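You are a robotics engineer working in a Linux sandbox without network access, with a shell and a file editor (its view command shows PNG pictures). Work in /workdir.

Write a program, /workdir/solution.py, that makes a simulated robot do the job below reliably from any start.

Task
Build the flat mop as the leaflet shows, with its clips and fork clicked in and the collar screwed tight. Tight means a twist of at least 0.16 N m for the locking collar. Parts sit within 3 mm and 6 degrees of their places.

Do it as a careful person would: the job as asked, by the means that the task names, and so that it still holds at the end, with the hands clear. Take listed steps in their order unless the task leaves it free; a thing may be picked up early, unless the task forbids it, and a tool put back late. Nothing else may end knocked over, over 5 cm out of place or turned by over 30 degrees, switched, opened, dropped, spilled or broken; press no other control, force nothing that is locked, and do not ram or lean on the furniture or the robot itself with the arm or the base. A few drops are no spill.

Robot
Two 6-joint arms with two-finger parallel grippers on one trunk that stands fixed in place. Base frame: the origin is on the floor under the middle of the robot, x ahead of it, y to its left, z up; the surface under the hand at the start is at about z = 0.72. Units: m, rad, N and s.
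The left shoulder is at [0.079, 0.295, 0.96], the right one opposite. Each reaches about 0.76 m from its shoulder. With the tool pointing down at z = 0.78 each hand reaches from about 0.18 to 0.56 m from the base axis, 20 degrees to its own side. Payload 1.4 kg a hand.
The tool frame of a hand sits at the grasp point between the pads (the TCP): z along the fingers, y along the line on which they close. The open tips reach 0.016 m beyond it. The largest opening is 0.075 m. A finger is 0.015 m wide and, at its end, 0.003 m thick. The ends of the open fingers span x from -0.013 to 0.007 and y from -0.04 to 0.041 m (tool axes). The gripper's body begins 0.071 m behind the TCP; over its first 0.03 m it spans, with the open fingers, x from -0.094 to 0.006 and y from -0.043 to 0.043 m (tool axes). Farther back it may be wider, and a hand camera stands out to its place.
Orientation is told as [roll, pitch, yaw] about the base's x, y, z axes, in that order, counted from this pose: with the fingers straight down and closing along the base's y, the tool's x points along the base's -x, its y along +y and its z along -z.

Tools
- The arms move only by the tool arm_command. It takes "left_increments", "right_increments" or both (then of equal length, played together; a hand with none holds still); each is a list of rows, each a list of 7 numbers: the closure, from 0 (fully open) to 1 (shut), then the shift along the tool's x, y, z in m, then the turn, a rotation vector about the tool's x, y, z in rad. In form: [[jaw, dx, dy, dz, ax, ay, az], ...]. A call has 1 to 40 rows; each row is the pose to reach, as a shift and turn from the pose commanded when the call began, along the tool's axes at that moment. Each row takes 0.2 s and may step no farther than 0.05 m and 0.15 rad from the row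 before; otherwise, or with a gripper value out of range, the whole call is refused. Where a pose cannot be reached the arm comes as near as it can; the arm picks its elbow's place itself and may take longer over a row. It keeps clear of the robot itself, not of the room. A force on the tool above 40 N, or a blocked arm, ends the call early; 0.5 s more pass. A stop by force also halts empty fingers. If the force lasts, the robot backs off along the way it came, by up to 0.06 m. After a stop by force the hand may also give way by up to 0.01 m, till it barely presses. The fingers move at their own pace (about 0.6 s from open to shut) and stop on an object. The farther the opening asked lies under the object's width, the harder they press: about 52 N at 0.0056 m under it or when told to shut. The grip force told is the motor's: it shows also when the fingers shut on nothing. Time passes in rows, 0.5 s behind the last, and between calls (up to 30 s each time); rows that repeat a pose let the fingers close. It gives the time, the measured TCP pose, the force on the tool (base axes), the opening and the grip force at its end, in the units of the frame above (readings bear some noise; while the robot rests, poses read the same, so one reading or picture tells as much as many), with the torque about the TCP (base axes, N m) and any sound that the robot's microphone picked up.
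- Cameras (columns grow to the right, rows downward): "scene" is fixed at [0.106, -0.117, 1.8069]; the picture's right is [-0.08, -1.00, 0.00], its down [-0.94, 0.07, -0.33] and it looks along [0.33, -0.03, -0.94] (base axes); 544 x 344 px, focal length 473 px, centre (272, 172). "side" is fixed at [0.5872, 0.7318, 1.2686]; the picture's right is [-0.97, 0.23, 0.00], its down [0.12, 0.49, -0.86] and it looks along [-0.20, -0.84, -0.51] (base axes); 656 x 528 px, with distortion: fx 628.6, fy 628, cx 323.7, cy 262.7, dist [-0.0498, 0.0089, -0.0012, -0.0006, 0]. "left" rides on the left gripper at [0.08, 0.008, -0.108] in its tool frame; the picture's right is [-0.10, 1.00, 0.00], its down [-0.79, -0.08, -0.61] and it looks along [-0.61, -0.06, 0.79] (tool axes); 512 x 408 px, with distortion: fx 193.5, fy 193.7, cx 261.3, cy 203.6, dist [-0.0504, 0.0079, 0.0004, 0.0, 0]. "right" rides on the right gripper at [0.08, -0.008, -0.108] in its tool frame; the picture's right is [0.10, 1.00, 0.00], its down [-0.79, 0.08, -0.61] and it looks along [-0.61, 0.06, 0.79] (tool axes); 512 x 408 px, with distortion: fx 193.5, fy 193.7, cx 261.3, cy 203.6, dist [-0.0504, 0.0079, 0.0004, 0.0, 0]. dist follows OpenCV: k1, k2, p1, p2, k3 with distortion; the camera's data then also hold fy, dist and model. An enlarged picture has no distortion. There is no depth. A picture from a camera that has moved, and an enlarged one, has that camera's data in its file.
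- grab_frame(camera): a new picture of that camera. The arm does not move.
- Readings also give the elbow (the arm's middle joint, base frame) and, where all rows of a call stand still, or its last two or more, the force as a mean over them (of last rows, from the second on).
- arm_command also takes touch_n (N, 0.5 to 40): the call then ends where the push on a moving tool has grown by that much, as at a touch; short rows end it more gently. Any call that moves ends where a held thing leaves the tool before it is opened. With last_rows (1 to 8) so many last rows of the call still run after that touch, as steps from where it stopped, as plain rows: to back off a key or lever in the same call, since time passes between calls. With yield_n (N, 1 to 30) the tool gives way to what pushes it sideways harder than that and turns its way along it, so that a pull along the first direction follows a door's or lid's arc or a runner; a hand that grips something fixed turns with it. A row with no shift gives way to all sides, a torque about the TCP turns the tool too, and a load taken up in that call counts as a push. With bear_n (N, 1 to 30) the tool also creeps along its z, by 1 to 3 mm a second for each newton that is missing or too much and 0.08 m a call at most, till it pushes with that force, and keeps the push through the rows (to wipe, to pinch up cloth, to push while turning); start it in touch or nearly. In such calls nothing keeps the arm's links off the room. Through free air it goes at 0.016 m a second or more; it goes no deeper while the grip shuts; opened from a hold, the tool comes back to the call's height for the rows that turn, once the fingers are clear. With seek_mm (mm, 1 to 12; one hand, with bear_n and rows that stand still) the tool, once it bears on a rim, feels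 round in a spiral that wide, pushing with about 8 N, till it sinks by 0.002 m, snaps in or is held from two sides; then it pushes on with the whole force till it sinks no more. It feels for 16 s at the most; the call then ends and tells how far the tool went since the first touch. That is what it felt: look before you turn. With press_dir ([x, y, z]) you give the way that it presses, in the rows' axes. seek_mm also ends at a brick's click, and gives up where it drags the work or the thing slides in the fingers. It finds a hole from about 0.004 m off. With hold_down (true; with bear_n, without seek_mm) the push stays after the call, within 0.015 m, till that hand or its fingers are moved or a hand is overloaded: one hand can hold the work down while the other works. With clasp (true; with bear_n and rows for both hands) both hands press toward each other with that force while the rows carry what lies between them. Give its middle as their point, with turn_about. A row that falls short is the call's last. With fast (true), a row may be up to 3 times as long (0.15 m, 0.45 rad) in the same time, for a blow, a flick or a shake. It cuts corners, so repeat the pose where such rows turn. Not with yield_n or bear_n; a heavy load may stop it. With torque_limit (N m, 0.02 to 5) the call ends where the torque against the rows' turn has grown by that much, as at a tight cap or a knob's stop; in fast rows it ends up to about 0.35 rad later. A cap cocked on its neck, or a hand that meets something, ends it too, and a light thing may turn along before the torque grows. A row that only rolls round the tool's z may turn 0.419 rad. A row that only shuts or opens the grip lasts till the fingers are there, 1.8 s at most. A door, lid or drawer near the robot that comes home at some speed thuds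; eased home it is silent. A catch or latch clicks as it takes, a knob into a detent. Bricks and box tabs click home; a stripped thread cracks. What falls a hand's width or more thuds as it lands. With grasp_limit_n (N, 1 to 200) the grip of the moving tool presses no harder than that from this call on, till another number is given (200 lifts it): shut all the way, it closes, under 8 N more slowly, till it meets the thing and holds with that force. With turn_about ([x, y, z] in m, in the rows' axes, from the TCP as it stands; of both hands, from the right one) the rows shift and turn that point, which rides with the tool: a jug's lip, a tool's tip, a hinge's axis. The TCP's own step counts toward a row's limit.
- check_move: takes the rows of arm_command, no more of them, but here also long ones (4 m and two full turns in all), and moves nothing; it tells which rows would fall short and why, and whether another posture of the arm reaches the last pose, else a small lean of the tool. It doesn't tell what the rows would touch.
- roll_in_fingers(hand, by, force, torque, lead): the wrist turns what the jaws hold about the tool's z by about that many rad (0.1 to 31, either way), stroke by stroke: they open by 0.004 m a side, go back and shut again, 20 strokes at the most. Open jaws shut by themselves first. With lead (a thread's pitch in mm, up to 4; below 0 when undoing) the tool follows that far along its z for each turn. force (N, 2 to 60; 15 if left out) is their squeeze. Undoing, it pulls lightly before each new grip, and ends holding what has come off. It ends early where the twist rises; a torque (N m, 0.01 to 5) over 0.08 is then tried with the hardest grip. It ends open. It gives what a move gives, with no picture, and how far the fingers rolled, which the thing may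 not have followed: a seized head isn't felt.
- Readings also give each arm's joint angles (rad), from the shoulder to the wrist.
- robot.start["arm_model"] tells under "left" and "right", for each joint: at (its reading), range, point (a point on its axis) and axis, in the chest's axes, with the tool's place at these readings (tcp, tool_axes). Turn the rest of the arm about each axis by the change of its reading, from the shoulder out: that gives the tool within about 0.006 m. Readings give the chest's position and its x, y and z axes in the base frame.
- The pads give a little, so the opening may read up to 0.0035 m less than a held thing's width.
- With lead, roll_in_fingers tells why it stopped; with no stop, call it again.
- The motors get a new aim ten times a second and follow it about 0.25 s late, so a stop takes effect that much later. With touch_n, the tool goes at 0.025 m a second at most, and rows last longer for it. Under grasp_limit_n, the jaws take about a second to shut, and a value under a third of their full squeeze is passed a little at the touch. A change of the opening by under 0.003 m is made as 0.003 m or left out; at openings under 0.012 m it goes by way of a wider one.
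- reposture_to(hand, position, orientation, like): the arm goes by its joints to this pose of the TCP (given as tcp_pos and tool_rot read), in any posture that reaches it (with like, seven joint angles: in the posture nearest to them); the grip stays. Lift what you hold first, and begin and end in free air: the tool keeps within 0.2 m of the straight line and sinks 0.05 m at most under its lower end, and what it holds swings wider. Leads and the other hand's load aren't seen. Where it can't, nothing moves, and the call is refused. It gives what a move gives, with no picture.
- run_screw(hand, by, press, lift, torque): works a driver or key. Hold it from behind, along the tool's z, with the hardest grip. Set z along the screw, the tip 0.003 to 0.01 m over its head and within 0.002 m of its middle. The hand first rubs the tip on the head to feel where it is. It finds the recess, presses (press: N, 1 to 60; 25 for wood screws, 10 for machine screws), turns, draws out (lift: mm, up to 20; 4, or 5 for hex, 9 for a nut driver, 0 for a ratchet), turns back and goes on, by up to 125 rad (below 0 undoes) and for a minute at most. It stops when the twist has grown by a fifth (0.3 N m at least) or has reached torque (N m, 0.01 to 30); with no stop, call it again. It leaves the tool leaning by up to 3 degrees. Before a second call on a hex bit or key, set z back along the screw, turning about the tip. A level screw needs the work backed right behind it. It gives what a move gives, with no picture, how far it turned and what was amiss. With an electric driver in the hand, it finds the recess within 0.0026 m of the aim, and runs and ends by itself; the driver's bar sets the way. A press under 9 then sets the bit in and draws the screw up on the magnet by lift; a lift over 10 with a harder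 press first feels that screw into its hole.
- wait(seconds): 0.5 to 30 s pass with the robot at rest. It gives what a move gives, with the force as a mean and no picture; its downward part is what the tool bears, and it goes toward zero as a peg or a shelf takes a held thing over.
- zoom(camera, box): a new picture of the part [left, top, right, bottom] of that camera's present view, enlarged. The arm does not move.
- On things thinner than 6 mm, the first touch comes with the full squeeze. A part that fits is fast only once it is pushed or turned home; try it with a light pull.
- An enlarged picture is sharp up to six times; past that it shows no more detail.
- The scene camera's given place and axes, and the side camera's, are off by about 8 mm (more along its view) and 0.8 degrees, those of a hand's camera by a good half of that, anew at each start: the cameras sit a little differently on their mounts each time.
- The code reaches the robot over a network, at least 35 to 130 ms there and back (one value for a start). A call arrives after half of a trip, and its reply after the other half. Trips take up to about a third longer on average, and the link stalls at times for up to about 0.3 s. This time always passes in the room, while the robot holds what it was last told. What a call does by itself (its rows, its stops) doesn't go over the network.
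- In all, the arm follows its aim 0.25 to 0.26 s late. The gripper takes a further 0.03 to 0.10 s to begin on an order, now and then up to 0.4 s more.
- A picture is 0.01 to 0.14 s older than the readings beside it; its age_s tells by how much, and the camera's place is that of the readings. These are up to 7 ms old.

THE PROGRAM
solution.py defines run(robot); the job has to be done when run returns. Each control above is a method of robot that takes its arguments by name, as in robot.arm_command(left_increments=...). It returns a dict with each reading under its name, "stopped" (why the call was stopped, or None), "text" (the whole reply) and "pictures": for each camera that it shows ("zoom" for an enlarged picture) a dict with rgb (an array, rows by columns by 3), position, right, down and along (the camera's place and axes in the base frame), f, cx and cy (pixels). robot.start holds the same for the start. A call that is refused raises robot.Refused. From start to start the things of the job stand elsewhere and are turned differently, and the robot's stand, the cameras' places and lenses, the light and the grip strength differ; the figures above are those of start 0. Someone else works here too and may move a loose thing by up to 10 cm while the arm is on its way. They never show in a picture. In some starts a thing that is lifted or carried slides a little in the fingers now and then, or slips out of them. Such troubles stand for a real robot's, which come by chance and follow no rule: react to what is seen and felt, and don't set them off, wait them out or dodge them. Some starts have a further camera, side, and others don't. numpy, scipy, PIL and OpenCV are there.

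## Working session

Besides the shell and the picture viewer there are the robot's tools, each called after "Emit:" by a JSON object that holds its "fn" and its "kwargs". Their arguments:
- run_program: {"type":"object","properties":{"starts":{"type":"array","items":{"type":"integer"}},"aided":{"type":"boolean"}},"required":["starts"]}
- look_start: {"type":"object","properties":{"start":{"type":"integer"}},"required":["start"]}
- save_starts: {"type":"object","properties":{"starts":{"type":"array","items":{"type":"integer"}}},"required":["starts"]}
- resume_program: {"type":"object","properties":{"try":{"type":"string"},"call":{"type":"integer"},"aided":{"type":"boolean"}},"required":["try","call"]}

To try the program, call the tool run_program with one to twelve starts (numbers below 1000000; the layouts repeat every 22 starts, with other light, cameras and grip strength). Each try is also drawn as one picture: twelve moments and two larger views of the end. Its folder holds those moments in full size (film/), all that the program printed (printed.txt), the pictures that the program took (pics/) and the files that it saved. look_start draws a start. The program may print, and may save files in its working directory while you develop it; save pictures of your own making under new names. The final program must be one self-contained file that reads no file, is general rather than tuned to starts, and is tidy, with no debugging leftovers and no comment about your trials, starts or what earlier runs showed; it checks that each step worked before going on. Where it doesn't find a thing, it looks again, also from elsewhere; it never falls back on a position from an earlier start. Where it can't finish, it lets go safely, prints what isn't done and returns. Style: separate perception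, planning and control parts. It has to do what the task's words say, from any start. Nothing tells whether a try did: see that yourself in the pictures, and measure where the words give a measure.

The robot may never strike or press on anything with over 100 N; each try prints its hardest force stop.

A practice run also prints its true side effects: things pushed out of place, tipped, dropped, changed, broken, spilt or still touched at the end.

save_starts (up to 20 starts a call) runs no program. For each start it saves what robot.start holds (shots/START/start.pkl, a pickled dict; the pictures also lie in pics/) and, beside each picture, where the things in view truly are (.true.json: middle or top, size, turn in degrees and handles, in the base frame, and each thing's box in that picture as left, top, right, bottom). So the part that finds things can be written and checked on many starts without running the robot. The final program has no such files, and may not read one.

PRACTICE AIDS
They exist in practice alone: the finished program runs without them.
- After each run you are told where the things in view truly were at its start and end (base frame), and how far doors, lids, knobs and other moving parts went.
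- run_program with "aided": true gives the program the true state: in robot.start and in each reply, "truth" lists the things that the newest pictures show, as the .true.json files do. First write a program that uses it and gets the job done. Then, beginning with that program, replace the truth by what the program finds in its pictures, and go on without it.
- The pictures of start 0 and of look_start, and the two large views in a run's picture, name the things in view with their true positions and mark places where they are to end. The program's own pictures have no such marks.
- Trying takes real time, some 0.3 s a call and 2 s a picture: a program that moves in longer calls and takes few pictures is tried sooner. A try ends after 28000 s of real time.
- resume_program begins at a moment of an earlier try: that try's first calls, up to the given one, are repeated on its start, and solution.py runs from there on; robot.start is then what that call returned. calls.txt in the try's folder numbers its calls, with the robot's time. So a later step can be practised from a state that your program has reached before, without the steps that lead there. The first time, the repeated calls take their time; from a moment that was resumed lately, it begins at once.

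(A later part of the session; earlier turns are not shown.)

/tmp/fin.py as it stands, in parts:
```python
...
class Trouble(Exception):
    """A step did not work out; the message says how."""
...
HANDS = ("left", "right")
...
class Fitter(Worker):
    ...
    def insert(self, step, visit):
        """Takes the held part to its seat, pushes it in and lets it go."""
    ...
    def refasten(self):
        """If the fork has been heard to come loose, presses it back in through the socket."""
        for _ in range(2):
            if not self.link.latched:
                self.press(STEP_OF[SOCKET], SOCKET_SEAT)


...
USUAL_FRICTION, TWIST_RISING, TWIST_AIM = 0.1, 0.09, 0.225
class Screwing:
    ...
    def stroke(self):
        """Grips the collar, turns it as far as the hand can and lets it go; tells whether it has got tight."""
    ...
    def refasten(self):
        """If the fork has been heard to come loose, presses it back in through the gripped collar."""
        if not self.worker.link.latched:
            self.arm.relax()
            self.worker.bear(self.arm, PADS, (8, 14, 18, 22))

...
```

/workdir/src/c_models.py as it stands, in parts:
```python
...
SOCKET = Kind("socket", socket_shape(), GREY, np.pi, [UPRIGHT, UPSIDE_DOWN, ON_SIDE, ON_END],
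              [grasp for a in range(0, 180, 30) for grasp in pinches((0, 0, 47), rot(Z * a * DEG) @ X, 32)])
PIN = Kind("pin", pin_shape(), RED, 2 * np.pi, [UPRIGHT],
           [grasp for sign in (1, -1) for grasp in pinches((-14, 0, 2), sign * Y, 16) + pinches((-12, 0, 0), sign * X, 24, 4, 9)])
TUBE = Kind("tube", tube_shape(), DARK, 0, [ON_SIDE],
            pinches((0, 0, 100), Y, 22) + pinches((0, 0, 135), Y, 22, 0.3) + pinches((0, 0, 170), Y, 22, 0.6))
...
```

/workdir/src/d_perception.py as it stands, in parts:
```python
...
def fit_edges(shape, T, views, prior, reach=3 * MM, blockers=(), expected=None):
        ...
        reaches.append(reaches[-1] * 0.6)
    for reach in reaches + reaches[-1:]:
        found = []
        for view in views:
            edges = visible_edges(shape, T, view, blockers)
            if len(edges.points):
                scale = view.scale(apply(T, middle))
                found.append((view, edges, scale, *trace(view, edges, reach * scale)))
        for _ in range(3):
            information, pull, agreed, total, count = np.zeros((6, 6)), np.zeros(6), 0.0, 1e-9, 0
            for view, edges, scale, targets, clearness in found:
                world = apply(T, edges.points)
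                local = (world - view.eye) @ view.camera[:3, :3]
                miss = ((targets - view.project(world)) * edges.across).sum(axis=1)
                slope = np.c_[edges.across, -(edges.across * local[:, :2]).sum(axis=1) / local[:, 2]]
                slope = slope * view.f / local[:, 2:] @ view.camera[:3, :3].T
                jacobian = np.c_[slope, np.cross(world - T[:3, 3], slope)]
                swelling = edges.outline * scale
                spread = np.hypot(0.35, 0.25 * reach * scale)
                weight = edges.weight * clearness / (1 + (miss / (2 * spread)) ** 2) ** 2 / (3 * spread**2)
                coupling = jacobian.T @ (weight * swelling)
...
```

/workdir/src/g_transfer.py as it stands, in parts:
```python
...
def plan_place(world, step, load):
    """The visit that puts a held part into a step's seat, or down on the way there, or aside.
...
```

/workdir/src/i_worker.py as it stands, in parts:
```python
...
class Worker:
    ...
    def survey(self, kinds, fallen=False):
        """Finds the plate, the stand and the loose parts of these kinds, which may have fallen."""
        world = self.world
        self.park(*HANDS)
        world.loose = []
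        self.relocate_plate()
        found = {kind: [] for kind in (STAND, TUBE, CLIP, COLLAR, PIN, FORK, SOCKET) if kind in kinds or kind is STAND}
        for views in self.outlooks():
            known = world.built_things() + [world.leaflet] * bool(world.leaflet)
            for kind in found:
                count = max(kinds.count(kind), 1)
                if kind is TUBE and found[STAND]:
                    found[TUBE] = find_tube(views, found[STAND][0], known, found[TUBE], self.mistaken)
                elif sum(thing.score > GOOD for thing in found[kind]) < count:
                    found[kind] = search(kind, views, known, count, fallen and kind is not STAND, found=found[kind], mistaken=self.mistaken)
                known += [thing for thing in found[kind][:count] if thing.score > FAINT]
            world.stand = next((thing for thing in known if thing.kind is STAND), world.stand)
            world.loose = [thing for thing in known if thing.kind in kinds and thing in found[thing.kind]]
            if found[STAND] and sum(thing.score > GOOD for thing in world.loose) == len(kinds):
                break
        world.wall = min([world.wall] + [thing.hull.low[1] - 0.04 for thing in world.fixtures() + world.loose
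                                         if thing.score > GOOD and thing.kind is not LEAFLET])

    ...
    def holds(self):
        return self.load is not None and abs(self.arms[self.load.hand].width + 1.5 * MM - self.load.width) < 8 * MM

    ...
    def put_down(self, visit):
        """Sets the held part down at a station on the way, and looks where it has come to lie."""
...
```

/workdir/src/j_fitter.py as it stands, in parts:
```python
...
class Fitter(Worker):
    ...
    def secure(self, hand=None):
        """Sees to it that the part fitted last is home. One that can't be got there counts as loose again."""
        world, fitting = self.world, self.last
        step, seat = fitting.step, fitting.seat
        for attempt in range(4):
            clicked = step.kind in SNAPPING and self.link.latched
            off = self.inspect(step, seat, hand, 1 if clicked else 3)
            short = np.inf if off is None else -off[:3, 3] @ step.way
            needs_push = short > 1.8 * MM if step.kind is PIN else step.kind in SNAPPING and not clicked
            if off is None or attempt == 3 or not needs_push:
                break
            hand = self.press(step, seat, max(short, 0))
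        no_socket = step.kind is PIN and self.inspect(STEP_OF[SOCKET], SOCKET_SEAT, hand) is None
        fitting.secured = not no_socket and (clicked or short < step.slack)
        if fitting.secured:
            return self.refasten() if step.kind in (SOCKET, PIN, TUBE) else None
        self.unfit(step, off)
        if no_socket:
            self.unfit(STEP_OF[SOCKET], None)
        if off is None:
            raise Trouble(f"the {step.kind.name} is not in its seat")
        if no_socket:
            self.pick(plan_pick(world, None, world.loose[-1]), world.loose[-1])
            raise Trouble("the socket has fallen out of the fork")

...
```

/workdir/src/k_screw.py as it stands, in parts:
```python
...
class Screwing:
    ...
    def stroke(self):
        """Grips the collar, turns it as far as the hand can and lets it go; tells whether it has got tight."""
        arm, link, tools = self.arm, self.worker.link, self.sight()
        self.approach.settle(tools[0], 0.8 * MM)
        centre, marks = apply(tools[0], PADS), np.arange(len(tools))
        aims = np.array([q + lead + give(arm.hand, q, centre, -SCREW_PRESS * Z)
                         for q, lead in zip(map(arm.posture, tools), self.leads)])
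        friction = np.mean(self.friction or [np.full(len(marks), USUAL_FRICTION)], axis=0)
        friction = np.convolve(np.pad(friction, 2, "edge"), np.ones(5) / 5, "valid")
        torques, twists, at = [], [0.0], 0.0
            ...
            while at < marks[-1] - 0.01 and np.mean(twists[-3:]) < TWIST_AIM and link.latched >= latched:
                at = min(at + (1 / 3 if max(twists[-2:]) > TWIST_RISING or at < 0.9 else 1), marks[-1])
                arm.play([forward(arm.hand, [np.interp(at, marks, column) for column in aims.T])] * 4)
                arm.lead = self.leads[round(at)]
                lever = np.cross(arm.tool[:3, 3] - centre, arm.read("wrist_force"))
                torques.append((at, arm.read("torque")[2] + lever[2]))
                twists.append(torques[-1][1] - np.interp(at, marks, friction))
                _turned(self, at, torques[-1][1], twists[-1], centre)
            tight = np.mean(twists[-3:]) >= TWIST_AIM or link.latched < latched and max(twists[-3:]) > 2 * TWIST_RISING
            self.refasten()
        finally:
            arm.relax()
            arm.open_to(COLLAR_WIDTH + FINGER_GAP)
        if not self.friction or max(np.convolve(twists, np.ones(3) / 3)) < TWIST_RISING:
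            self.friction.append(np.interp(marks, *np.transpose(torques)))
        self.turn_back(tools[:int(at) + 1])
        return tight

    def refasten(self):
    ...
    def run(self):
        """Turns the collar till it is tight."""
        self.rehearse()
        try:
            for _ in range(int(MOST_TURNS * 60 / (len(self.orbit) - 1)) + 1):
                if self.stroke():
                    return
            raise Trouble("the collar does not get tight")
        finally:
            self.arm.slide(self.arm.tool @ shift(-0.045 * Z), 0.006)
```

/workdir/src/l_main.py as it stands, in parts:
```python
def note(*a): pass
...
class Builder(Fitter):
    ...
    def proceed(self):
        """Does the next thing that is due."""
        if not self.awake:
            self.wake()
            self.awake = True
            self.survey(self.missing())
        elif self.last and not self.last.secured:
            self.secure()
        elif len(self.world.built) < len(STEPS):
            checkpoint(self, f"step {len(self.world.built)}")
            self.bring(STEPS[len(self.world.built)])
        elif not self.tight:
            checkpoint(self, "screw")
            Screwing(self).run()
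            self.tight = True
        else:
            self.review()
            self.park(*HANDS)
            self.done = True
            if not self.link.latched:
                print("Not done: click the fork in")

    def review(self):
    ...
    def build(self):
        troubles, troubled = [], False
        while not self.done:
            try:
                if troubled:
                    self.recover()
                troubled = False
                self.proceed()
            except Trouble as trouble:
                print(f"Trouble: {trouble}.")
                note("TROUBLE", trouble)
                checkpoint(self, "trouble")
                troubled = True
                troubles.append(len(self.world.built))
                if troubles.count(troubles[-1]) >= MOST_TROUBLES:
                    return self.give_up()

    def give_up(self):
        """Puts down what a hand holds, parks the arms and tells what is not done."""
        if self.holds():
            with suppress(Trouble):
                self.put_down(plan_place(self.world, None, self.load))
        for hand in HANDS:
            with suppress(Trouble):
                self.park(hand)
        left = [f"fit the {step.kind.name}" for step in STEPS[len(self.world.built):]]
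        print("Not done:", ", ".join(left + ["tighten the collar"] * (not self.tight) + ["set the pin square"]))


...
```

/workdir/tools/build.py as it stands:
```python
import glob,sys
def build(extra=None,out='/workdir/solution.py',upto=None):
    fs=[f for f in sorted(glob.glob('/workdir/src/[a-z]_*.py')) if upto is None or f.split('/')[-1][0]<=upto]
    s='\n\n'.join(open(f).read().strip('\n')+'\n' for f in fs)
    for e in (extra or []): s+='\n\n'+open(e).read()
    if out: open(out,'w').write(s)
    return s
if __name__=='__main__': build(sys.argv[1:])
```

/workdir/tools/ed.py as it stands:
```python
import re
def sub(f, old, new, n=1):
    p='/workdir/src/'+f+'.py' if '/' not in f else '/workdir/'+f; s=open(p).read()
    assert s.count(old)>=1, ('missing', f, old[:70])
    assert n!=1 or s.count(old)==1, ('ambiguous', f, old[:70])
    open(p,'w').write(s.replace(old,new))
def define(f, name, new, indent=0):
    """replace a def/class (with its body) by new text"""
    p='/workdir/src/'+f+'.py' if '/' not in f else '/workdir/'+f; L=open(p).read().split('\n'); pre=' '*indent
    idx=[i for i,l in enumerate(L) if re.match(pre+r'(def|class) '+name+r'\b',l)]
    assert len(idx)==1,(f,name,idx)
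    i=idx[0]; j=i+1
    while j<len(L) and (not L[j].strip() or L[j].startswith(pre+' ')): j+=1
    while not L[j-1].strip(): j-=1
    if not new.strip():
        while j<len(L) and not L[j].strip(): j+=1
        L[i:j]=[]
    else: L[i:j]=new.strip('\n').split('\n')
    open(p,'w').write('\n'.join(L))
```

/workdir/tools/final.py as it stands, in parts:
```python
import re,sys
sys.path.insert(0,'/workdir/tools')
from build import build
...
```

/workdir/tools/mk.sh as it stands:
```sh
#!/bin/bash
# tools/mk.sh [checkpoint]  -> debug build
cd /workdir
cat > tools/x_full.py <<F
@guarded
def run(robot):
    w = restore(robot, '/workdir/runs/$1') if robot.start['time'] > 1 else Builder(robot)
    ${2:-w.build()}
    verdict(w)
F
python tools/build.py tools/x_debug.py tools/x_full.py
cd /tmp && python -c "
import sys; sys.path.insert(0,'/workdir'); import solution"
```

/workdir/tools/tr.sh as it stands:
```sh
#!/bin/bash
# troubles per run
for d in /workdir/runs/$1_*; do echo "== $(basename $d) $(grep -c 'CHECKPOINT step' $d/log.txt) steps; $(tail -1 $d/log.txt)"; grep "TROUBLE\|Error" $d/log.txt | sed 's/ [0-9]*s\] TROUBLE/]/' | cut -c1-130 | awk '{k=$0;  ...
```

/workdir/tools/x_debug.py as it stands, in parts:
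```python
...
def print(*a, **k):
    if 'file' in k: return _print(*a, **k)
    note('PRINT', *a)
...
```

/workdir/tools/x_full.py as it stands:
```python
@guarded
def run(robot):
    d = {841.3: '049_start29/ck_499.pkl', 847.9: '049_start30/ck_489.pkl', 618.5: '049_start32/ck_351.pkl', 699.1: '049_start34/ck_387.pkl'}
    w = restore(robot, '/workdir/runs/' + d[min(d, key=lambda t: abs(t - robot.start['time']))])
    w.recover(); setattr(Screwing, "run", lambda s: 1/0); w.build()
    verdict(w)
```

Emit:
{"fn": "resume_program", "kwargs": {"try": "049_start34", "call": 387, "aided": true}}

```text
start 34: the program ran to its end; ended at 1116 s after 243 calls; force stops 0; side effects: none; picture: runs/053_start34/film.png
truly, at the start (base frame, m): mop plate middle [0.373, 0.054, 0.729], turned 75.0 degrees; handle socket middle [0.576, -0.122, 0.759], turned -88.0 degrees; pivot pin middle [0.543, -0.319, 0.728], turned -37.0 degrees; handle tube middle [0.602, -0.199, 0.834], turned -77.0 degrees; cloth clip middle [0.539, 0.019, 0.73], turned 41.0 degrees; cloth clip middle [0.524, 0.306, 0.73], turned 4.0 degrees; cloth clip middle [0.733, 0.169, 0.73], turned -70.0 degrees; cloth clip middle [0.471, 0.306, 0.73], turned 158.0 degrees; swivel fork middle [0.313, 0.282, 0.736], turned -175.0 degrees; locking collar middle [0.37, -0.148, 0.733], turned 111.0 degrees; brown card box right lid wing middle [0.482, 0.521, 0.721], turned to 0.0 degrees (shut 90.0, open 0.0); brown card box right back ear middle [0.472, 0.628, 0.721], turned to 0.0 degrees (shut 90.0, open 0.0); brown card box lid middle [0.583, 0.524, 0.721], turned to 0.0 degrees (shut 90.0, open 0.0); brown card box lid flap middle [0.583, 0.425, 0.721], turned to 0.0 degrees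 (shut 90.0, open 0.0); brown card box right side middle [0.472, 0.737, 0.721], turned to 0.0 degrees (shut 90.0, open 0.0); brown card box back wall middle [0.583, 0.628, 0.721], turned to -0.0 degrees (shut 90.0, open 0.0)
truly, at the end (base frame, m): mop plate middle [0.372, 0.053, 0.729], turned 75.0 degrees; handle socket middle [0.372, 0.053, 0.783], turned -105.0 degrees; pivot pin middle [0.375, 0.064, 0.762], turned 75.0 degrees; handle tube middle [0.372, 0.054, 0.888], turned -29.0 degrees; cloth clip middle [0.419, 0.139, 0.739], turned -84.0 degrees; cloth clip middle [0.375, 0.151, 0.739], turned -13.0 degrees; cloth clip middle [0.326, -0.033, 0.739], turned -95.0 degrees; cloth clip middle [0.37, -0.045, 0.739], turned 173.0 degrees; swivel fork middle [0.372, 0.053, 0.751], turned 75.0 degrees; locking collar middle [0.372, 0.053, 0.826], turned -86.0 degrees; handle stand middle [0.601, -0.199, 0.745], turned -77.0 degrees; brown card box right lid wing middle [0.482, 0.521, 0.721], turned to 0.0 degrees (shut 90.0, open 0.0)
truly, parts that move: brown card box right lid wing turns from 90 (shut) to 0 (open) degrees: 0 at the start, 0 to 0 on the way, 0 at the end; brown card box right back ear turns from 90 (shut) to 0 (open) degrees: 0 at the start, 0 to 0 on the way, 0 at the end; brown card box lid turns from 90 (shut) to 0 (open) degrees: 0 at the start, 0 to 0 on the way, 0 at the end; brown card box lid flap turns from 90 (shut) to 0 (open) degrees: 0 at the start, 0 to 0 on the way, 0 at the end; brown card box right side turns from 90 (shut) to 0 (open) degrees: 0 at the start, 0 to 0 on the way, 0 at the end; brown card box back wall turns from 90 (shut) to 0 (open) degrees: -0 at the start, -0 to -0 on the way, -0 at the end; brown card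 box left lid wing turns from 90 (shut) to 0 (open) degrees: 0 at the start, 0 to 0 on the way, 0 at the end; brown card box left back ear turns from 90 (shut) to 0 (open) degrees: 0 at the start, 0 to 0 on the way, 0 at the end
ended: ZeroDivisionError('division by zero')
```

```bash
cd /workdir; for n in 050 051 052 053; do tools/tr.sh $n; grep -h " plan " runs/${n}_*/log.txt | sed 's/ [0-9]*s\]/]/' | cut -c1-90 | head -12; done
```

```text
== 050_start29 3 steps; [639 26s] END
[516] the tube is not where it was
ZeroDivisionError: division by zero
[512] plan r-23,r-22 cost 0.662 at [ 0.57 -0.23  0.84]  spare 49
[532] plan l21,l-67 cost 3.142 at [ 0.33 -0.13  0.76]  spare 69
[540] plan l19,l-63 cost 2.735 at [ 0.33 -0.15  0.75]  spare 51
[554] plan l-63 cost 2.504 at [ 0.4  -0.05  0.88]  spare 123
[572] plan r-11,r-11,r-49,r-48 cost 6.364 at [ 0.48 -0.18  0.74]  spare 56
[587] plan r-11,r-49,r-48 cost 6.722 at [ 0.57 -0.22  0.79]  spare 40
[596] plan r-48,r-48 cost 3.021 at [ 0.57 -0.23  0.79]  spare 74
[610] plan r-47 cost 1.703 at [ 0.4  -0.04  0.82]  spare 142
== 051_start30 3 steps; [623 23s] END
[506] the tube is not where it was
ZeroDivisionError: division by zero
[502] plan r-21,r-22 cost 0.450 at [ 0.44 -0.36  0.84]  spare 108
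[521] plan r22,r-67 cost 3.590 at [ 0.49 -0.27  0.74]  spare 145
[532] plan r-68 cost 2.823 at [ 0.46 -0.12  0.89]  spare 141
[563] plan r-11,r-10,r-49,r-48 cost 6.194 at [ 0.58 -0.25  0.74]  spare 30
[575] plan r-10,r-49,r-48 cost 6.352 at [ 0.44 -0.36  0.79]  spare 91
[584] plan r-48,r-48 cost 3.001 at [ 0.44 -0.36  0.79]  spare 178
[596] plan r-48 cost 1.636 at [ 0.46 -0.12  0.82]  spare 145
== 052_start32 4 steps; [638 42s] END
ZeroDivisionError: division by zero
[369] plan r1,r0,l-37,l52 cost 5.701 at [ 0.48 -0.3   0.75]  spare 98
[380] plan r0,l-37,l52 cost 5.700 at [ 0.37 -0.04  0.75]  spare 95
[391] plan l-37,l52 cost 3.202 at [ 0.37 -0.03  0.75]  spare 87
[403] plan l52 cost 2.758 at [0.43 0.01 0.77]  spare 155
[415] plan r0,r0 cost 0.000 at [0.43 0.   0.78]  spare 67
[426] plan r0 cost 0.000 at [ 0.43 -0.16  0.8 ]  spare 103
[452] plan r41,r41,r3,r3 cost 7.929 at [ 0.68 -0.18  0.74]  spare 15
[464] plan r41,r3,r3 cost 4.197 at [0.37 0.08 0.74]  spare 93
[474] plan r3,r3 cost 0.074 at [0.36 0.08 0.74]  spare 63
[487] plan r3 cost 0.059 at [ 0.46 -0.14  0.77]  spare 86
[540] plan r-22,r-22 cost 0.462 at [ 0.54 -0.4   0.84]  spare 84
[553] plan r-22 cost 0.301 at [ 0.42 -0.16  0.89]  spare 122
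== 053_start34 4 steps; [630 41s] END
ZeroDivisionError: division by zero
[402] plan l19,l-52 cost 1.834 at [ 0.42 -0.01  0.76]  spare 94
[414] plan l-52 cost 1.684 at [0.42 0.26 0.77]  spare 124
[427] plan l0,l0 cost 0.000 at [0.43 0.25 0.78]  spare 166
[439] plan l0 cost 0.000 at [0.37 0.05 0.8 ]  spare 94
[459] plan r22,r22,l-18,l-18 cost 5.070 at [ 0.56 -0.33  0.74]  spare 77
[473] plan r22,l-18,l-18 cost 4.599 at [0.48 0.02 0.74]  spare 30
[483] plan l-18,l-18 cost 0.966 at [0.49 0.03 0.74]  spare 86
[495] plan l-18 cost 0.211 at [0.38 0.09 0.77]  spare 174
[544] plan r-31,r-30 cost 1.168 at [ 0.6  -0.21  0.84]  spare 38
[556] plan r-29 cost 0.565 at [0.37 0.05 0.89]  spare 69
[573] plan r-18,r-19,r-49,r-48 cost 7.070 at [ 0.37 -0.15  0.74]  spare 181
[585] plan r-19,r-49,r-48 cost 7.040 at [ 0.6  -0.21  0.79]  spare 29
```

```bash
cd /workdir; cat > /tmp/e.py <<'F'
import sys; sys.path.insert(0,'/workdir/tools')
from ed import *
sub('k_screw','''lets it go; tells whether it has got tight."""''','''lets it go; gives its twist if it has got tight."""''')
sub('k_screw','''            tight = np.mean(twists[-3:]) >= TWIST_AIM or link.latched < latched and max(twists[-3:]) > 2 * TWIST_RISING
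''','''            twist, enough = (max(twists[-3:]), 2 * TWIST_RISING) if link.latched < latched else (np.mean(twists[-3:]), TWIST_AIM)
''')
sub('k_screw','''        return tight
''','''        return twist if twist >= enough else None
''')
sub('k_screw','''                if self.stroke():
                    return
''','''                twist = self.stroke()
                if twist:
                    return print(f"The collar has taken a twist of {twist:.2f} N m.")
''')
sub('k_screw','''                    return print(f"The collar has taken a twist of {twist:.2f} N m.")
''','''                    print(f"The collar has taken a twist of {twist:.2f} N m.")
                    return
''')
sub('j_fitter','''        if fitting.secured:
            return self.refasten() if step.kind in (SOCKET, PIN, TUBE) else None
''','''        if fitting.secured:
            print(f"The {step.kind.name} has clicked in." if clicked else f"The {step.kind.name} is on.")
            return self.refasten() if step.kind in (SOCKET, PIN, TUBE) else None
''')
sub('i_worker','''        world.wall = min([world.wall] + [thing''','''        if not world.stand:
            raise Trouble("the stand is not in sight")
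        world.wall = min([world.wall] + [thing''')
sub('l_main','''            if not self.link.latched:
                print("Not done: click the fork in")
''','''            print("Done." if self.link.latched else "Not done: click the fork in")
''')
sub('l_main','''        if self.holds():
            with suppress(Trouble):
                self.put_down(plan_place(self.world, None, self.load))
        for hand in HANDS:''','''        for _ in range(3):
            with suppress(Trouble):
                if self.holds():
                    self.put_down(plan_place(self.world, None, self.load))
        for hand in HANDS:''')
sub('l_main','''            except Trouble as trouble:
                print(f"Trouble''','''            except (Trouble, ValueError, LookupError) as trouble:
                print(f"Trouble''')
sub('l_main','''note("TROUBLE", trouble)''','''note("TROUBLE", trouble, "" if isinstance(trouble, Trouble) else traceback.format_exc()[-900:])''')
F
python /tmp/e.py; tools/mk.sh
```

```text
(no output)
```

Emit:
{"fn": "run_program", "kwargs": {"starts": [35,36,37,38,39,40,41,44], "aided": true}}

```text
start 35: the program ran to its end; ended at 1376 s after 817 calls; force stops 0; side effects: none; picture: runs/054_start35/film.png
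truly, at the start (base frame, m): mop plate middle [0.402, -0.19, 0.729], turned -93.0 degrees; handle socket middle [0.576, -0.238, 0.759], turned 36.0 degrees; pivot pin middle [0.584, -0.079, 0.728], turned 1.0 degrees; handle tube middle [0.488, -0.466, 0.834], turned -112.0 degrees; cloth clip middle [0.488, 0.098, 0.73], turned -113.0 degrees; cloth clip middle [0.498, 0.015, 0.73], turned 145.0 degrees; cloth clip middle [0.465, 0.154, 0.73], turned -157.0 degrees; cloth clip middle [0.411, -0.009, 0.73], turned 130.0 degrees; swivel fork middle [0.291, 0.109, 0.736], turned -96.0 degrees; locking collar middle [0.46, -0.382, 0.733], turned -95.0 degrees; brown card box right lid wing middle [0.432, 0.321, 0.721], turned to 0.0 degrees (shut 90.0, open 0.0); brown card box lid flap middle [0.533, 0.225, 0.721], turned to 0.0 degrees (shut 90.0, open 0.0); brown card box lid middle [0.533, 0.324, 0.721], turned to 0.0 degrees (shut 90.0, open 0.0); brown card box right back ear middle [0.422, 0.428, 0.721], turned to 0.0 degrees (shut 90.0, open 0.0); brown card box left lid wing middle [0.634, 0.321, 0.721], turned to 0.0 degrees (shut 90.0, open 0.0); brown card box back wall middle [0.533, 0.428, 0.721], turned to -0.0 degrees (shut 90.0, open 0.0)
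truly, at the end (base frame, m): mop plate middle [0.399, -0.191, 0.729], turned -94.0 degrees; handle socket middle [0.399, -0.191, 0.783], turned -97.0 degrees; pivot pin middle [0.398, -0.202, 0.762], turned -94.0 degrees; handle tube middle [0.398, -0.191, 0.888], turned 151.0 degrees; cloth clip middle [0.416, -0.287, 0.739], turned -142.0 degrees; cloth clip middle [0.382, -0.095, 0.739], turned 130.0 degrees; cloth clip middle [0.428, -0.097, 0.739], turned -135.0 degrees; cloth clip middle [0.37, -0.284, 0.739], turned 65.0 degrees; swivel fork middle [0.399, -0.191, 0.751], turned 86.0 degrees; locking collar middle [0.399, -0.191, 0.817], turned -159.0 degrees; brown card box right back ear middle [0.422, 0.428, 0.721], turned to 0.0 degrees (shut 90.0, open 0.0); brown card box right lid wing middle [0.432, 0.321, 0.721], turned to 0.0 degrees (shut 90.0, open 0.0); handle stand middle [0.489, -0.466, 0.745], turned -112.0 degrees; brown card box right side middle [0.422, 0.537, 0.721], turned to 0.0 degrees (shut 90.0, open 0.0); brown card box lid middle [0.533, 0.324, 0.721], turned to 0.0 degrees (shut 90.0, open 0.0); brown card box back wall middle [0.533, 0.428, 0.721], turned to -0.0 degrees (shut 90.0, open 0.0)
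truly, parts that move: brown card box right lid wing turns from 90 (shut) to 0 (open) degrees: 0 at the start, 0 to 0 on the way, 0 at the end; brown card box lid flap turns from 90 (shut) to 0 (open) degrees: 0 at the start, 0 to 0 on the way, 0 at the end; brown card box lid turns from 90 (shut) to 0 (open) degrees: 0 at the start, 0 to 0 on the way, 0 at the end; brown card box right back ear turns from 90 (shut) to 0 (open) degrees: 0 at the start, 0 to 0 on the way, 0 at the end; brown card box left lid wing turns from 90 (shut) to 0 (open) degrees: 0 at the start, 0 to 0 on the way, 0 at the end; brown card box back wall turns from 90 (shut) to 0 (open) degrees: -0 at the start, -0 to -0 on the way, -0 at the end; brown card box right side turns from 90 (shut) to 0 (open) degrees: 0 at the start, 0 to 0 on the way, 0 at the end

start 36: the program ran to its end; ended at 816 s after 519 calls; force stops 0; side effects: fm fork is still touched; picture: runs/054_start36/film.png
truly, at the start (base frame, m): mop plate middle [0.361, -0.063, 0.729], turned 101.0 degrees; handle socket middle [0.529, -0.49, 0.759], turned -115.0 degrees; pivot pin middle [0.513, -0.134, 0.728], turned -142.0 degrees; handle tube middle [0.581, -0.301, 0.834], turned -69.0 degrees; cloth clip middle [0.527, -0.202, 0.73], turned -1.0 degrees; cloth clip middle [0.624, -0.187, 0.73], turned 148.0 degrees; cloth clip middle [0.322, 0.168, 0.73], turned -55.0 degrees; cloth clip middle [0.701, -0.078, 0.73], turned 152.0 degrees; swivel fork middle [0.628, 0.168, 0.736], turned -105.0 degrees; locking collar middle [0.314, -0.265, 0.733], turned -151.0 degrees; brown card box lid flap middle [0.533, 0.275, 0.721], turned to 0.0 degrees (shut 90.0, open 0.0); brown card box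 right lid wing middle [0.432, 0.371, 0.721], turned to 0.0 degrees (shut 90.0, open 0.0); handle stand middle [0.581, -0.301, 0.745], turned -69.0 degrees; brown card box lid middle [0.533, 0.374, 0.721], turned to 0.0 degrees (shut 90.0, open 0.0); brown card box right back ear middle [0.422, 0.478, 0.721], turned to 0.0 degrees (shut 90.0, open 0.0)
truly, at the end (base frame, m): mop plate middle [0.388, 0.009, 0.729], turned 109.0 degrees; handle socket middle [0.529, -0.49, 0.759], turned -115.0 degrees; pivot pin middle [0.513, -0.134, 0.728], turned -142.0 degrees; handle tube middle [0.581, -0.301, 0.834], turned -69.0 degrees; cloth clip middle [0.441, -0.073, 0.739], turned -14.0 degrees; cloth clip middle [0.379, 0.106, 0.739], turned 39.0 degrees; cloth clip middle [0.335, 0.091, 0.739], turned 163.0 degrees; cloth clip middle [0.398, -0.088, 0.739], turned -127.0 degrees; swivel fork middle [0.271, 0.362, 1.019], turned 108.0 degrees; locking collar middle [0.314, -0.265, 0.733], turned -151.0 degrees; brown card box right lid wing middle [0.432, 0.371, 0.721], turned to 0.0 degrees (shut 90.0, open 0.0); brown card box right back ear middle [0.422, 0.478, 0.721], turned to 0.0 degrees (shut 90.0, open 0.0); brown card box lid middle [0.533, 0.374, 0.721], turned to 0.0 degrees (shut 90.0, open 0.0); brown card box right side middle [0.422, 0.587, 0.721], turned to 0.0 degrees (shut 90.0, open 0.0); brown card box lid flap middle [0.533, 0.275, 0.721], turned to 0.0 degrees (shut 90.0, open 0.0); brown card box back wall middle [0.533, 0.478, 0.721], turned to -0.0 degrees (shut 90.0, open 0.0)
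truly, parts that move: brown card box lid flap turns from 90 (shut) to 0 (open) degrees: 0 at the start, 0 to 0 on the way, 0 at the end; brown card box right lid wing turns from 90 (shut) to 0 (open) degrees: 0 at the start, 0 to 0 on the way, 0 at the end; brown card box lid turns from 90 (shut) to 0 (open) degrees: 0 at the start, 0 to 0 on the way, 0 at the end; brown card box right back ear turns from 90 (shut) to 0 (open) degrees: 0 at the start, 0 to 0 on the way, 0 at the end; brown card box right side turns from 90 (shut) to 0 (open) degrees: 0 at the start, 0 to 0 on the way, 0 at the end; brown card box back wall turns from 90 (shut) to 0 (open) degrees: -0 at the start, -0 to -0 on the way, -0 at the end; brown card box left lid wing turns from 90 (shut) to 0 (open) degrees: 0 at the start, 0 to 0 on the way, 0 at the end; brown card box left back ear turns from 90 (shut) to 0 (open) degrees: 0 at the start, 0 to 0 on the way, 0 at the end

start 37: the program ran to its end; ended at 1503 s after 931 calls; force stops 0; side effects: none; picture: runs/054_start37/film.png
truly, at the start (base frame, m): mop plate middle [0.336, -0.196, 0.729], turned 100.0 degrees; handle socket middle [0.271, -0.532, 0.759], turned 78.0 degrees; pivot pin middle [0.371, -0.461, 0.728], turned 5.0 degrees; handle tube middle [0.477, -0.374, 0.834], turned -86.0 degrees; cloth clip middle [0.535, -0.153, 0.73], turned -170.0 degrees; cloth clip middle [0.571, -0.287, 0.73], turned 52.0 degrees; cloth clip middle [0.496, -0.262, 0.73], turned -126.0 degrees; cloth clip middle [0.582, 0.065, 0.73], turned 173.0 degrees; swivel fork middle [0.459, -0.04, 0.736], turned -127.0 degrees; locking collar middle [0.401, -0.594, 0.733], turned -150.0 degrees; handle stand middle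 [0.477, -0.374, 0.745], turned -86.0 degrees; brown card box lid flap middle [0.533, 0.175, 0.721], turned to 0.0 degrees (shut 90.0, open 0.0); brown card box right lid wing middle [0.432, 0.271, 0.721], turned to 0.0 degrees (shut 90.0, open 0.0)
truly, at the end (base frame, m): mop plate middle [0.335, -0.198, 0.729], turned 99.0 degrees; handle socket middle [0.335, -0.198, 0.783], turned 96.0 degrees; pivot pin middle [0.337, -0.209, 0.762], turned -81.0 degrees; handle tube middle [0.336, -0.198, 0.888], turned -52.0 degrees; cloth clip middle [0.328, -0.295, 0.739], turned 170.0 degrees; cloth clip middle [0.343, -0.101, 0.739], turned 55.0 degrees; cloth clip middle [0.298, -0.108, 0.739], turned 91.0 degrees; cloth clip middle [0.373, -0.288, 0.739], turned 104.0 degrees; swivel fork middle [0.335, -0.198, 0.751], turned 99.0 degrees; locking collar middle [0.335, -0.198, 0.817], turned -60.0 degrees; brown card box right back ear middle [0.422, 0.378, 0.721], turned to 0.0 degrees (shut 90.0, open 0.0); handle stand middle [0.472, -0.374, 0.745], turned -86.0 degrees; brown card box right lid wing middle [0.432, 0.271, 0.721], turned to 0.0 degrees (shut 90.0, open 0.0); brown card box right side middle [0.422, 0.487, 0.721], turned to 0.0 degrees (shut 90.0, open 0.0); brown card box right front ear middle [0.422, 0.597, 0.721], turned to -0.0 degrees (shut 90.0, open 0.0); brown card box back wall middle [0.533, 0.378, 0.721], turned to -0.0 degrees (shut 90.0, open 0.0)
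truly, parts that move: brown card box lid flap turns from 90 (shut) to 0 (open) degrees: 0 at the start, 0 to 0 on the way, 0 at the end; brown card box right lid wing turns from 90 (shut) to 0 (open) degrees: 0 at the start, 0 to 0 on the way, 0 at the end; brown card box right back ear turns from 90 (shut) to 0 (open) degrees: 0 at the start, 0 to 0 on the way, 0 at the end; brown card box right side turns from 90 (shut) to 0 (open) degrees: 0 at the start, 0 to 0 on the way, 0 at the end; brown card box back wall turns from 90 (shut) to 0 (open) degrees: -0 at the start, -0 to -0 on the way, -0 at the end; brown card box right front ear turns from 90 (shut) to 0 (open) degrees: -0 at the start, -0 to -0 on the way, -0 at the end; brown card box lid turns from 90 (shut) to 0 (open) degrees: 0 at the start, 0 to 0 on the way, 0 at the end; brown card box left lid wing turns from 90 (shut) to 0 (open) degrees: 0 at the start, 0 to 0 on the way, 0 at the end

start 38: the program ran to its end; ended at 1475 s after 872 calls; force stops 0; side effects: none; picture: runs/054_start38/film.png
truly, at the start (base frame, m): mop plate middle [0.458, -0.11, 0.729], turned -90.0 degrees; handle socket middle [0.449, -0.364, 0.759], turned 6.0 degrees; pivot pin middle [0.582, 0.001, 0.728], turned -64.0 degrees; handle tube middle [0.536, -0.329, 0.834], turned -80.0 degrees; cloth clip middle [0.365, 0.102, 0.73], turned 53.0 degrees; cloth clip middle [0.417, 0.19, 0.73], turned 40.0 degrees; cloth clip middle [0.505, 0.125, 0.73], turned -10.0 degrees; cloth clip middle [0.634, -0.078, 0.73], turned -130.0 degrees; swivel fork middle [0.354, -0.129, 0.736], turned -28.0 degrees; locking collar middle [0.679, -0.343, 0.733], turned -31.0 degrees; brown card box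 lid flap middle [0.533, 0.275, 0.721], turned to 0.0 degrees (shut 90.0, open 0.0); brown card box right lid wing middle [0.432, 0.371, 0.721], turned to 0.0 degrees (shut 90.0, open 0.0); handle stand middle [0.536, -0.329, 0.745], turned -80.0 degrees; brown card box lid middle [0.533, 0.374, 0.721], turned to 0.0 degrees (shut 90.0, open 0.0); brown card box right back ear middle [0.422, 0.478, 0.721], turned to 0.0 degrees (shut 90.0, open 0.0); brown card box left lid wing middle [0.634, 0.371, 0.721], turned to 0.0 degrees (shut 90.0, open 0.0)
truly, at the end (base frame, m): mop plate middle [0.46, -0.11, 0.729], turned -91.0 degrees; handle socket middle [0.461, -0.11, 0.783], turned 88.0 degrees; pivot pin middle [0.461, -0.098, 0.762], turned 88.0 degrees; handle tube middle [0.461, -0.11, 0.888], turned 159.0 degrees; cloth clip middle [0.436, -0.205, 0.739], turned -93.0 degrees; cloth clip middle [0.485, -0.015, 0.739], turned 160.0 degrees; cloth clip middle [0.439, -0.015, 0.739], turned -21.0 degrees; cloth clip middle [0.482, -0.205, 0.739], turned -57.0 degrees; swivel fork middle [0.461, -0.11, 0.751], turned -92.0 degrees; locking collar middle [0.461, -0.11, 0.817], turned 6.0 degrees; brown card box right lid wing middle [0.432, 0.371, 0.721], turned to 0.0 degrees (shut 90.0, open 0.0); brown card box right back ear middle [0.422, 0.478, 0.721], turned to 0.0 degrees (shut 90.0, open 0.0); handle stand middle [0.536, -0.328, 0.745], turned -80.0 degrees; brown card box right side middle [0.422, 0.587, 0.721], turned to 0.0 degrees (shut 90.0, open 0.0); brown card box lid middle [0.533, 0.374, 0.721], turned to 0.0 degrees (shut 90.0, open 0.0); brown card box lid flap middle [0.533, 0.275, 0.721], turned to 0.0 degrees (shut 90.0, open 0.0)
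truly, parts that move: brown card box lid flap turns from 90 (shut) to 0 (open) degrees: 0 at the start, 0 to 0 on the way, 0 at the end; brown card box right lid wing turns from 90 (shut) to 0 (open) degrees: 0 at the start, 0 to 0 on the way, 0 at the end; brown card box lid turns from 90 (shut) to 0 (open) degrees: 0 at the start, 0 to 0 on the way, 0 at the end; brown card box right back ear turns from 90 (shut) to 0 (open) degrees: 0 at the start, 0 to 0 on the way, 0 at the end; brown card box left lid wing turns from 90 (shut) to 0 (open) degrees: 0 at the start, 0 to 0 on the way, 0 at the end; brown card box right side turns from 90 (shut) to 0 (open) degrees: 0 at the start, 0 to 0 on the way, 0 at the end; brown card box back wall turns from 90 (shut) to 0 (open) degrees: -0 at the start, -0 to -0 on the way, -0 at the end

start 39: the program ran to its end; ended at 1612 s after 1014 calls; force stops 0; side effects: none; picture: runs/054_start39/film.png
truly, at the start (base frame, m): mop plate middle [0.355, -0.061, 0.729], turned -108.0 degrees; handle socket middle [0.562, -0.376, 0.759], turned 77.0 degrees; pivot pin middle [0.651, 0.089, 0.728], turned -133.0 degrees; handle tube middle [0.604, -0.179, 0.834], turned -54.0 degrees; cloth clip middle [0.515, 0.02, 0.73], turned 121.0 degrees; cloth clip middle [0.376, 0.167, 0.73], turned 158.0 degrees; cloth clip middle [0.655, 0.177, 0.73], turned 112.0 degrees; cloth clip middle [0.514, 0.22, 0.73], turned 83.0 degrees; swivel fork middle [0.446, 0.163, 0.736], turned -55.0 degrees; locking collar middle [0.333, -0.279, 0.733], turned -98.0 degrees; handle stand middle [0.604, -0.179, 0.745], turned -54.0 degrees; brown card box lid flap middle [0.533, 0.375, 0.721], turned to 0.0 degrees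 (shut 90.0, open 0.0); brown card box right lid wing middle [0.432, 0.471, 0.721], turned to 0.0 degrees (shut 90.0, open 0.0); brown card box lid middle [0.533, 0.474, 0.721], turned to 0.0 degrees (shut 90.0, open 0.0)
truly, at the end (base frame, m): mop plate middle [0.354, -0.068, 0.729], turned -108.0 degrees; handle socket middle [0.354, -0.068, 0.783], turned 69.0 degrees; pivot pin middle [0.358, -0.058, 0.762], turned 72.0 degrees; handle tube middle [0.354, -0.068, 0.888], turned 18.0 degrees; cloth clip middle [0.362, 0.029, 0.739], turned 179.0 degrees; cloth clip middle [0.347, -0.165, 0.739], turned -155.0 degrees; cloth clip middle [0.406, 0.015, 0.739], turned 1.0 degrees; cloth clip middle [0.303, -0.151, 0.739], turned -158.0 degrees; swivel fork middle [0.354, -0.068, 0.751], turned 72.0 degrees; locking collar middle [0.354, -0.068, 0.817], turned -24.0 degrees; brown card box right lid wing middle [0.432, 0.471, 0.721], turned to 0.0 degrees (shut 90.0, open 0.0); brown card box right back ear middle [0.422, 0.578, 0.721], turned to 0.0 degrees (shut 90.0, open 0.0); brown card box lid flap middle [0.533, 0.375, 0.721], turned to 0.0 degrees (shut 90.0, open 0.0); brown card box lid middle [0.533, 0.474, 0.721], turned to 0.0 degrees (shut 90.0, open 0.0)
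truly, parts that move: brown card box lid flap turns from 90 (shut) to 0 (open) degrees: 0 at the start, 0 to 0 on the way, 0 at the end; brown card box right lid wing turns from 90 (shut) to 0 (open) degrees: 0 at the start, 0 to 0 on the way, 0 at the end; brown card box lid turns from 90 (shut) to 0 (open) degrees: 0 at the start, 0 to 0 on the way, 0 at the end; brown card box right back ear turns from 90 (shut) to 0 (open) degrees: 0 at the start, 0 to 0 on the way, 0 at the end; brown card box left lid wing turns from 90 (shut) to 0 (open) degrees: 0 at the start, 0 to 0 on the way, 0 at the end; brown card box back wall turns from 90 (shut) to 0 (open) degrees: -0 at the start, -0 to -0 on the way, -0 at the end; brown card box left back ear turns from 90 (shut) to 0 (open) degrees: 0 at the start, 0 to 0 on the way, 0 at the end

start 40: the program ran to its end; ended at 1606 s after 1026 calls; force stops 0; side effects: none; picture: runs/054_start40/film.png
truly, at the start (base frame, m): mop plate middle [0.385, -0.099, 0.729], turned -82.0 degrees; handle socket middle [0.444, 0.133, 0.759], turned 97.0 degrees; pivot pin middle [0.336, 0.262, 0.728], turned -135.0 degrees; handle tube middle [0.523, -0.193, 0.834], turned -111.0 degrees; cloth clip middle [0.641, 0.209, 0.73], turned 152.0 degrees; cloth clip middle [0.56, 0.081, 0.73], turned -29.0 degrees; cloth clip middle [0.536, 0.243, 0.73], turned -160.0 degrees; cloth clip middle [0.37, 0.42, 0.73], turned -66.0 degrees; swivel fork middle [0.341, 0.116, 0.736], turned 115.0 degrees; locking collar middle [0.626, -0.009, 0.733], turned 86.0 degrees; handle stand middle [0.523, -0.193, 0.745], turned -111.0 degrees; brown card box lid flap middle [0.533, 0.475, 0.721], turned to 0.0 degrees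 (shut 90.0, open 0.0)
truly, at the end (base frame, m): mop plate middle [0.386, -0.104, 0.729], turned -82.0 degrees; handle socket middle [0.386, -0.104, 0.783], turned -85.0 degrees; pivot pin middle [0.384, -0.094, 0.762], turned 98.0 degrees; handle tube middle [0.386, -0.104, 0.888], turned -93.0 degrees; cloth clip middle [0.422, -0.195, 0.739], turned 106.0 degrees; cloth clip middle [0.396, -0.007, 0.739], turned 94.0 degrees; cloth clip middle [0.35, -0.014, 0.738], turned -26.0 degrees; cloth clip middle [0.376, -0.202, 0.739], turned -88.0 degrees; swivel fork middle [0.386, -0.104, 0.751], turned 98.0 degrees; locking collar middle [0.386, -0.104, 0.817], turned 38.0 degrees; brown card box right lid wing middle [0.432, 0.571, 0.721], turned to 0.0 degrees (shut 90.0, open 0.0); handle stand middle [0.523, -0.193, 0.745], turned -111.0 degrees; brown card box lid flap middle [0.533, 0.475, 0.721], turned to 0.0 degrees (shut 90.0, open 0.0)
truly, parts that move: brown card box lid flap turns from 90 (shut) to 0 (open) degrees: 0 at the start, 0 to 0 on the way, 0 at the end; brown card box right lid wing turns from 90 (shut) to 0 (open) degrees: 0 at the start, 0 to 0 on the way, 0 at the end; brown card box lid turns from 90 (shut) to 0 (open) degrees: 0 at the start, 0 to 0 on the way, 0 at the end; brown card box left lid wing turns from 90 (shut) to 0 (open) degrees: 0 at the start, 0 to 0 on the way, 0 at the end; brown card box back wall turns from 90 (shut) to 0 (open) degrees: -0 at the start, -0 to -0 on the way, -0 at the end; brown card box right back ear turns from 90 (shut) to 0 (open) degrees: 0 at the start, 0 to 0 on the way, 0 at the end

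start 41: the program ran to its end; ended at 1803 s after 1121 calls; force stops 0; side effects: none; picture: runs/054_start41/film.png
truly, at the start (base frame, m): mop plate middle [0.382, -0.069, 0.729], turned 158.0 degrees; handle socket middle [0.653, -0.023, 0.759], turned -83.0 degrees; pivot pin middle [0.594, -0.396, 0.728], turned 161.0 degrees; handle tube middle [0.545, -0.261, 0.834], turned -61.0 degrees; cloth clip middle [0.344, 0.193, 0.73], turned 14.0 degrees; cloth clip middle [0.688, 0.231, 0.73], turned -14.0 degrees; cloth clip middle [0.588, -0.158, 0.73], turned 56.0 degrees; cloth clip middle [0.46, 0.163, 0.73], turned 111.0 degrees; swivel fork middle [0.548, 0.07, 0.736], turned 178.0 degrees; locking collar middle [0.5, -0.381, 0.733], turned -7.0 degrees; brown card box right back ear middle [0.472, 0.528, 0.721], turned to 0.0 degrees (shut 90.0, open 0.0); brown card box right lid wing middle [0.482, 0.421, 0.721], turned to 0.0 degrees (shut 90.0, open 0.0); brown card box right side middle [0.472, 0.637, 0.721], turned to 0.0 degrees (shut 90.0, open 0.0); brown card box back wall middle [0.583, 0.528, 0.721], turned to -0.0 degrees (shut 90.0, open 0.0); brown card box lid middle [0.583, 0.424, 0.721], turned to 0.0 degrees (shut 90.0, open 0.0); handle stand middle [0.545, -0.261, 0.745], turned -61.0 degrees
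truly, at the end (base frame, m): mop plate middle [0.383, -0.071, 0.729], turned 157.0 degrees; handle socket middle [0.383, -0.071, 0.783], turned -25.0 degrees; pivot pin middle [0.393, -0.076, 0.762], turned -22.0 degrees; handle tube middle [0.383, -0.071, 0.888], turned 175.0 degrees; cloth clip middle [0.479, -0.087, 0.739], turned 62.0 degrees; cloth clip middle [0.304, -0.014, 0.739], turned -22.0 degrees; cloth clip middle [0.462, -0.129, 0.739], turned 35.0 degrees; cloth clip middle [0.286, -0.056, 0.739], turned 135.0 degrees; swivel fork middle [0.383, -0.071, 0.751], turned -23.0 degrees; locking collar middle [0.383, -0.071, 0.817], turned -21.0 degrees; brown card box right lid wing middle [0.482, 0.421, 0.721], turned to 0.0 degrees (shut 90.0, open 0.0); brown card box right back ear middle [0.472, 0.528, 0.721], turned to 0.0 degrees (shut 90.0, open 0.0); handle stand middle [0.547, -0.261, 0.745], turned -61.0 degrees
truly, parts that move: brown card box right back ear turns from 90 (shut) to 0 (open) degrees: 0 at the start, 0 to 0 on the way, 0 at the end; brown card box right lid wing turns from 90 (shut) to 0 (open) degrees: 0 at the start, 0 to 0 on the way, 0 at the end; brown card box right side turns from 90 (shut) to 0 (open) degrees: 0 at the start, 0 to 0 on the way, 0 at the end; brown card box back wall turns from 90 (shut) to 0 (open) degrees: -0 at the start, -0 to -0 on the way, -0 at the end; brown card box lid turns from 90 (shut) to 0 (open) degrees: 0 at the start, 0 to 0 on the way, 0 at the end; brown card box lid flap turns from 90 (shut) to 0 (open) degrees: 0 at the start, 0 to 0 on the way, 0 at the end; brown card box left lid wing turns from 90 (shut) to 0 (open) degrees: 0 at the start, 0 to 0 on the way, 0 at the end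; brown card box left back ear turns from 90 (shut) to 0 (open) degrees: 0 at the start, 0 to 0 on the way, 0 at the end

start 44: the program ran to its end; ended at 1610 s after 1018 calls; force stops 0; side effects: none; picture: runs/054_start44/film.png
truly, at the start (base frame, m): mop plate middle [0.462, -0.093, 0.729], turned -89.0 degrees; handle socket middle [0.645, -0.103, 0.759], turned 95.0 degrees; pivot pin middle [0.448, 0.175, 0.728], turned 70.0 degrees; handle tube middle [0.508, -0.328, 0.834], turned -101.0 degrees; cloth clip middle [0.404, 0.083, 0.73], turned 164.0 degrees; cloth clip middle [0.634, -0.046, 0.73], turned 58.0 degrees; cloth clip middle [0.571, 0.071, 0.73], turned -161.0 degrees; cloth clip middle [0.392, 0.264, 0.73], turned -153.0 degrees; swivel fork middle [0.547, 0.167, 0.736], turned -36.0 degrees; locking collar middle [0.511, -0.432, 0.733], turned 143.0 degrees; brown card box lid flap middle [0.533, 0.325, 0.721], turned to 0.0 degrees (shut 90.0, open 0.0); brown card box right lid wing middle [0.432, 0.421, 0.721], turned to 0.0 degrees (shut 90.0, open 0.0); brown card box lid middle [0.533, 0.424, 0.721], turned to 0.0 degrees (shut 90.0, open 0.0); handle stand middle [0.508, -0.328, 0.745], turned -101.0 degrees; brown card box right back ear middle [0.422, 0.528, 0.721], turned to 0.0 degrees (shut 90.0, open 0.0); brown card box left lid wing middle [0.634, 0.421, 0.721], turned to 0.0 degrees (shut 90.0, open 0.0)
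truly, at the end (base frame, m): mop plate middle [0.3, -0.203, 0.729], turned -25.0 degrees; handle socket middle [0.427, 0.01, 0.774], turned 0.0 degrees; pivot pin middle [0.393, 0.01, 0.751], turned -180.0 degrees; handle tube middle [0.508, -0.328, 0.834], turned -101.0 degrees; cloth clip middle [0.396, -0.221, 0.739], turned 160.0 degrees; cloth clip middle [0.377, -0.263, 0.739], turned 90.0 degrees; cloth clip middle [0.204, -0.184, 0.738], turned -136.0 degrees; cloth clip middle [0.223, -0.142, 0.739], turned 91.0 degrees; swivel fork middle [0.427, 0.01, 0.742], turned 0.0 degrees; locking collar middle [0.511, -0.432, 0.733], turned 143.0 degrees; brown card box right lid wing middle [0.432, 0.421, 0.721], turned to 0.0 degrees (shut 90.0, open 0.0); brown card box right back ear middle [0.422, 0.528, 0.721], turned to 0.0 degrees (shut 90.0, open 0.0); handle stand middle [0.508, -0.328, 0.745], turned -101.0 degrees; brown card box lid flap middle [0.533, 0.325, 0.721], turned to 0.0 degrees (shut 90.0, open 0.0); brown card box lid middle [0.533, 0.424, 0.721], turned to 0.0 degrees (shut 90.0, open 0.0); brown card box right side middle [0.422, 0.637, 0.721], turned to 0.0 degrees (shut 90.0, open 0.0)
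truly, parts that move: brown card box lid flap turns from 90 (shut) to 0 (open) degrees: 0 at the start, 0 to 0 on the way, 0 at the end; brown card box right lid wing turns from 90 (shut) to 0 (open) degrees: 0 at the start, 0 to 0 on the way, 0 at the end; brown card box lid turns from 90 (shut) to 0 (open) degrees: 0 at the start, 0 to 0 on the way, 0 at the end; brown card box right back ear turns from 90 (shut) to 0 (open) degrees: 0 at the start, 0 to 0 on the way, 0 at the end; brown card box left lid wing turns from 90 (shut) to 0 (open) degrees: 0 at the start, 0 to 0 on the way, 0 at the end; brown card box right side turns from 90 (shut) to 0 (open) degrees: 0 at the start, 0 to 0 on the way, 0 at the end; brown card box back wall turns from 90 (shut) to 0 (open) degrees: -0 at the start, -0 to -0 on the way, -0 at the end; brown card box left back ear turns from 90 (shut) to 0 (open) degrees: 0 at the start, 0 to 0 on the way, 0 at the end
```

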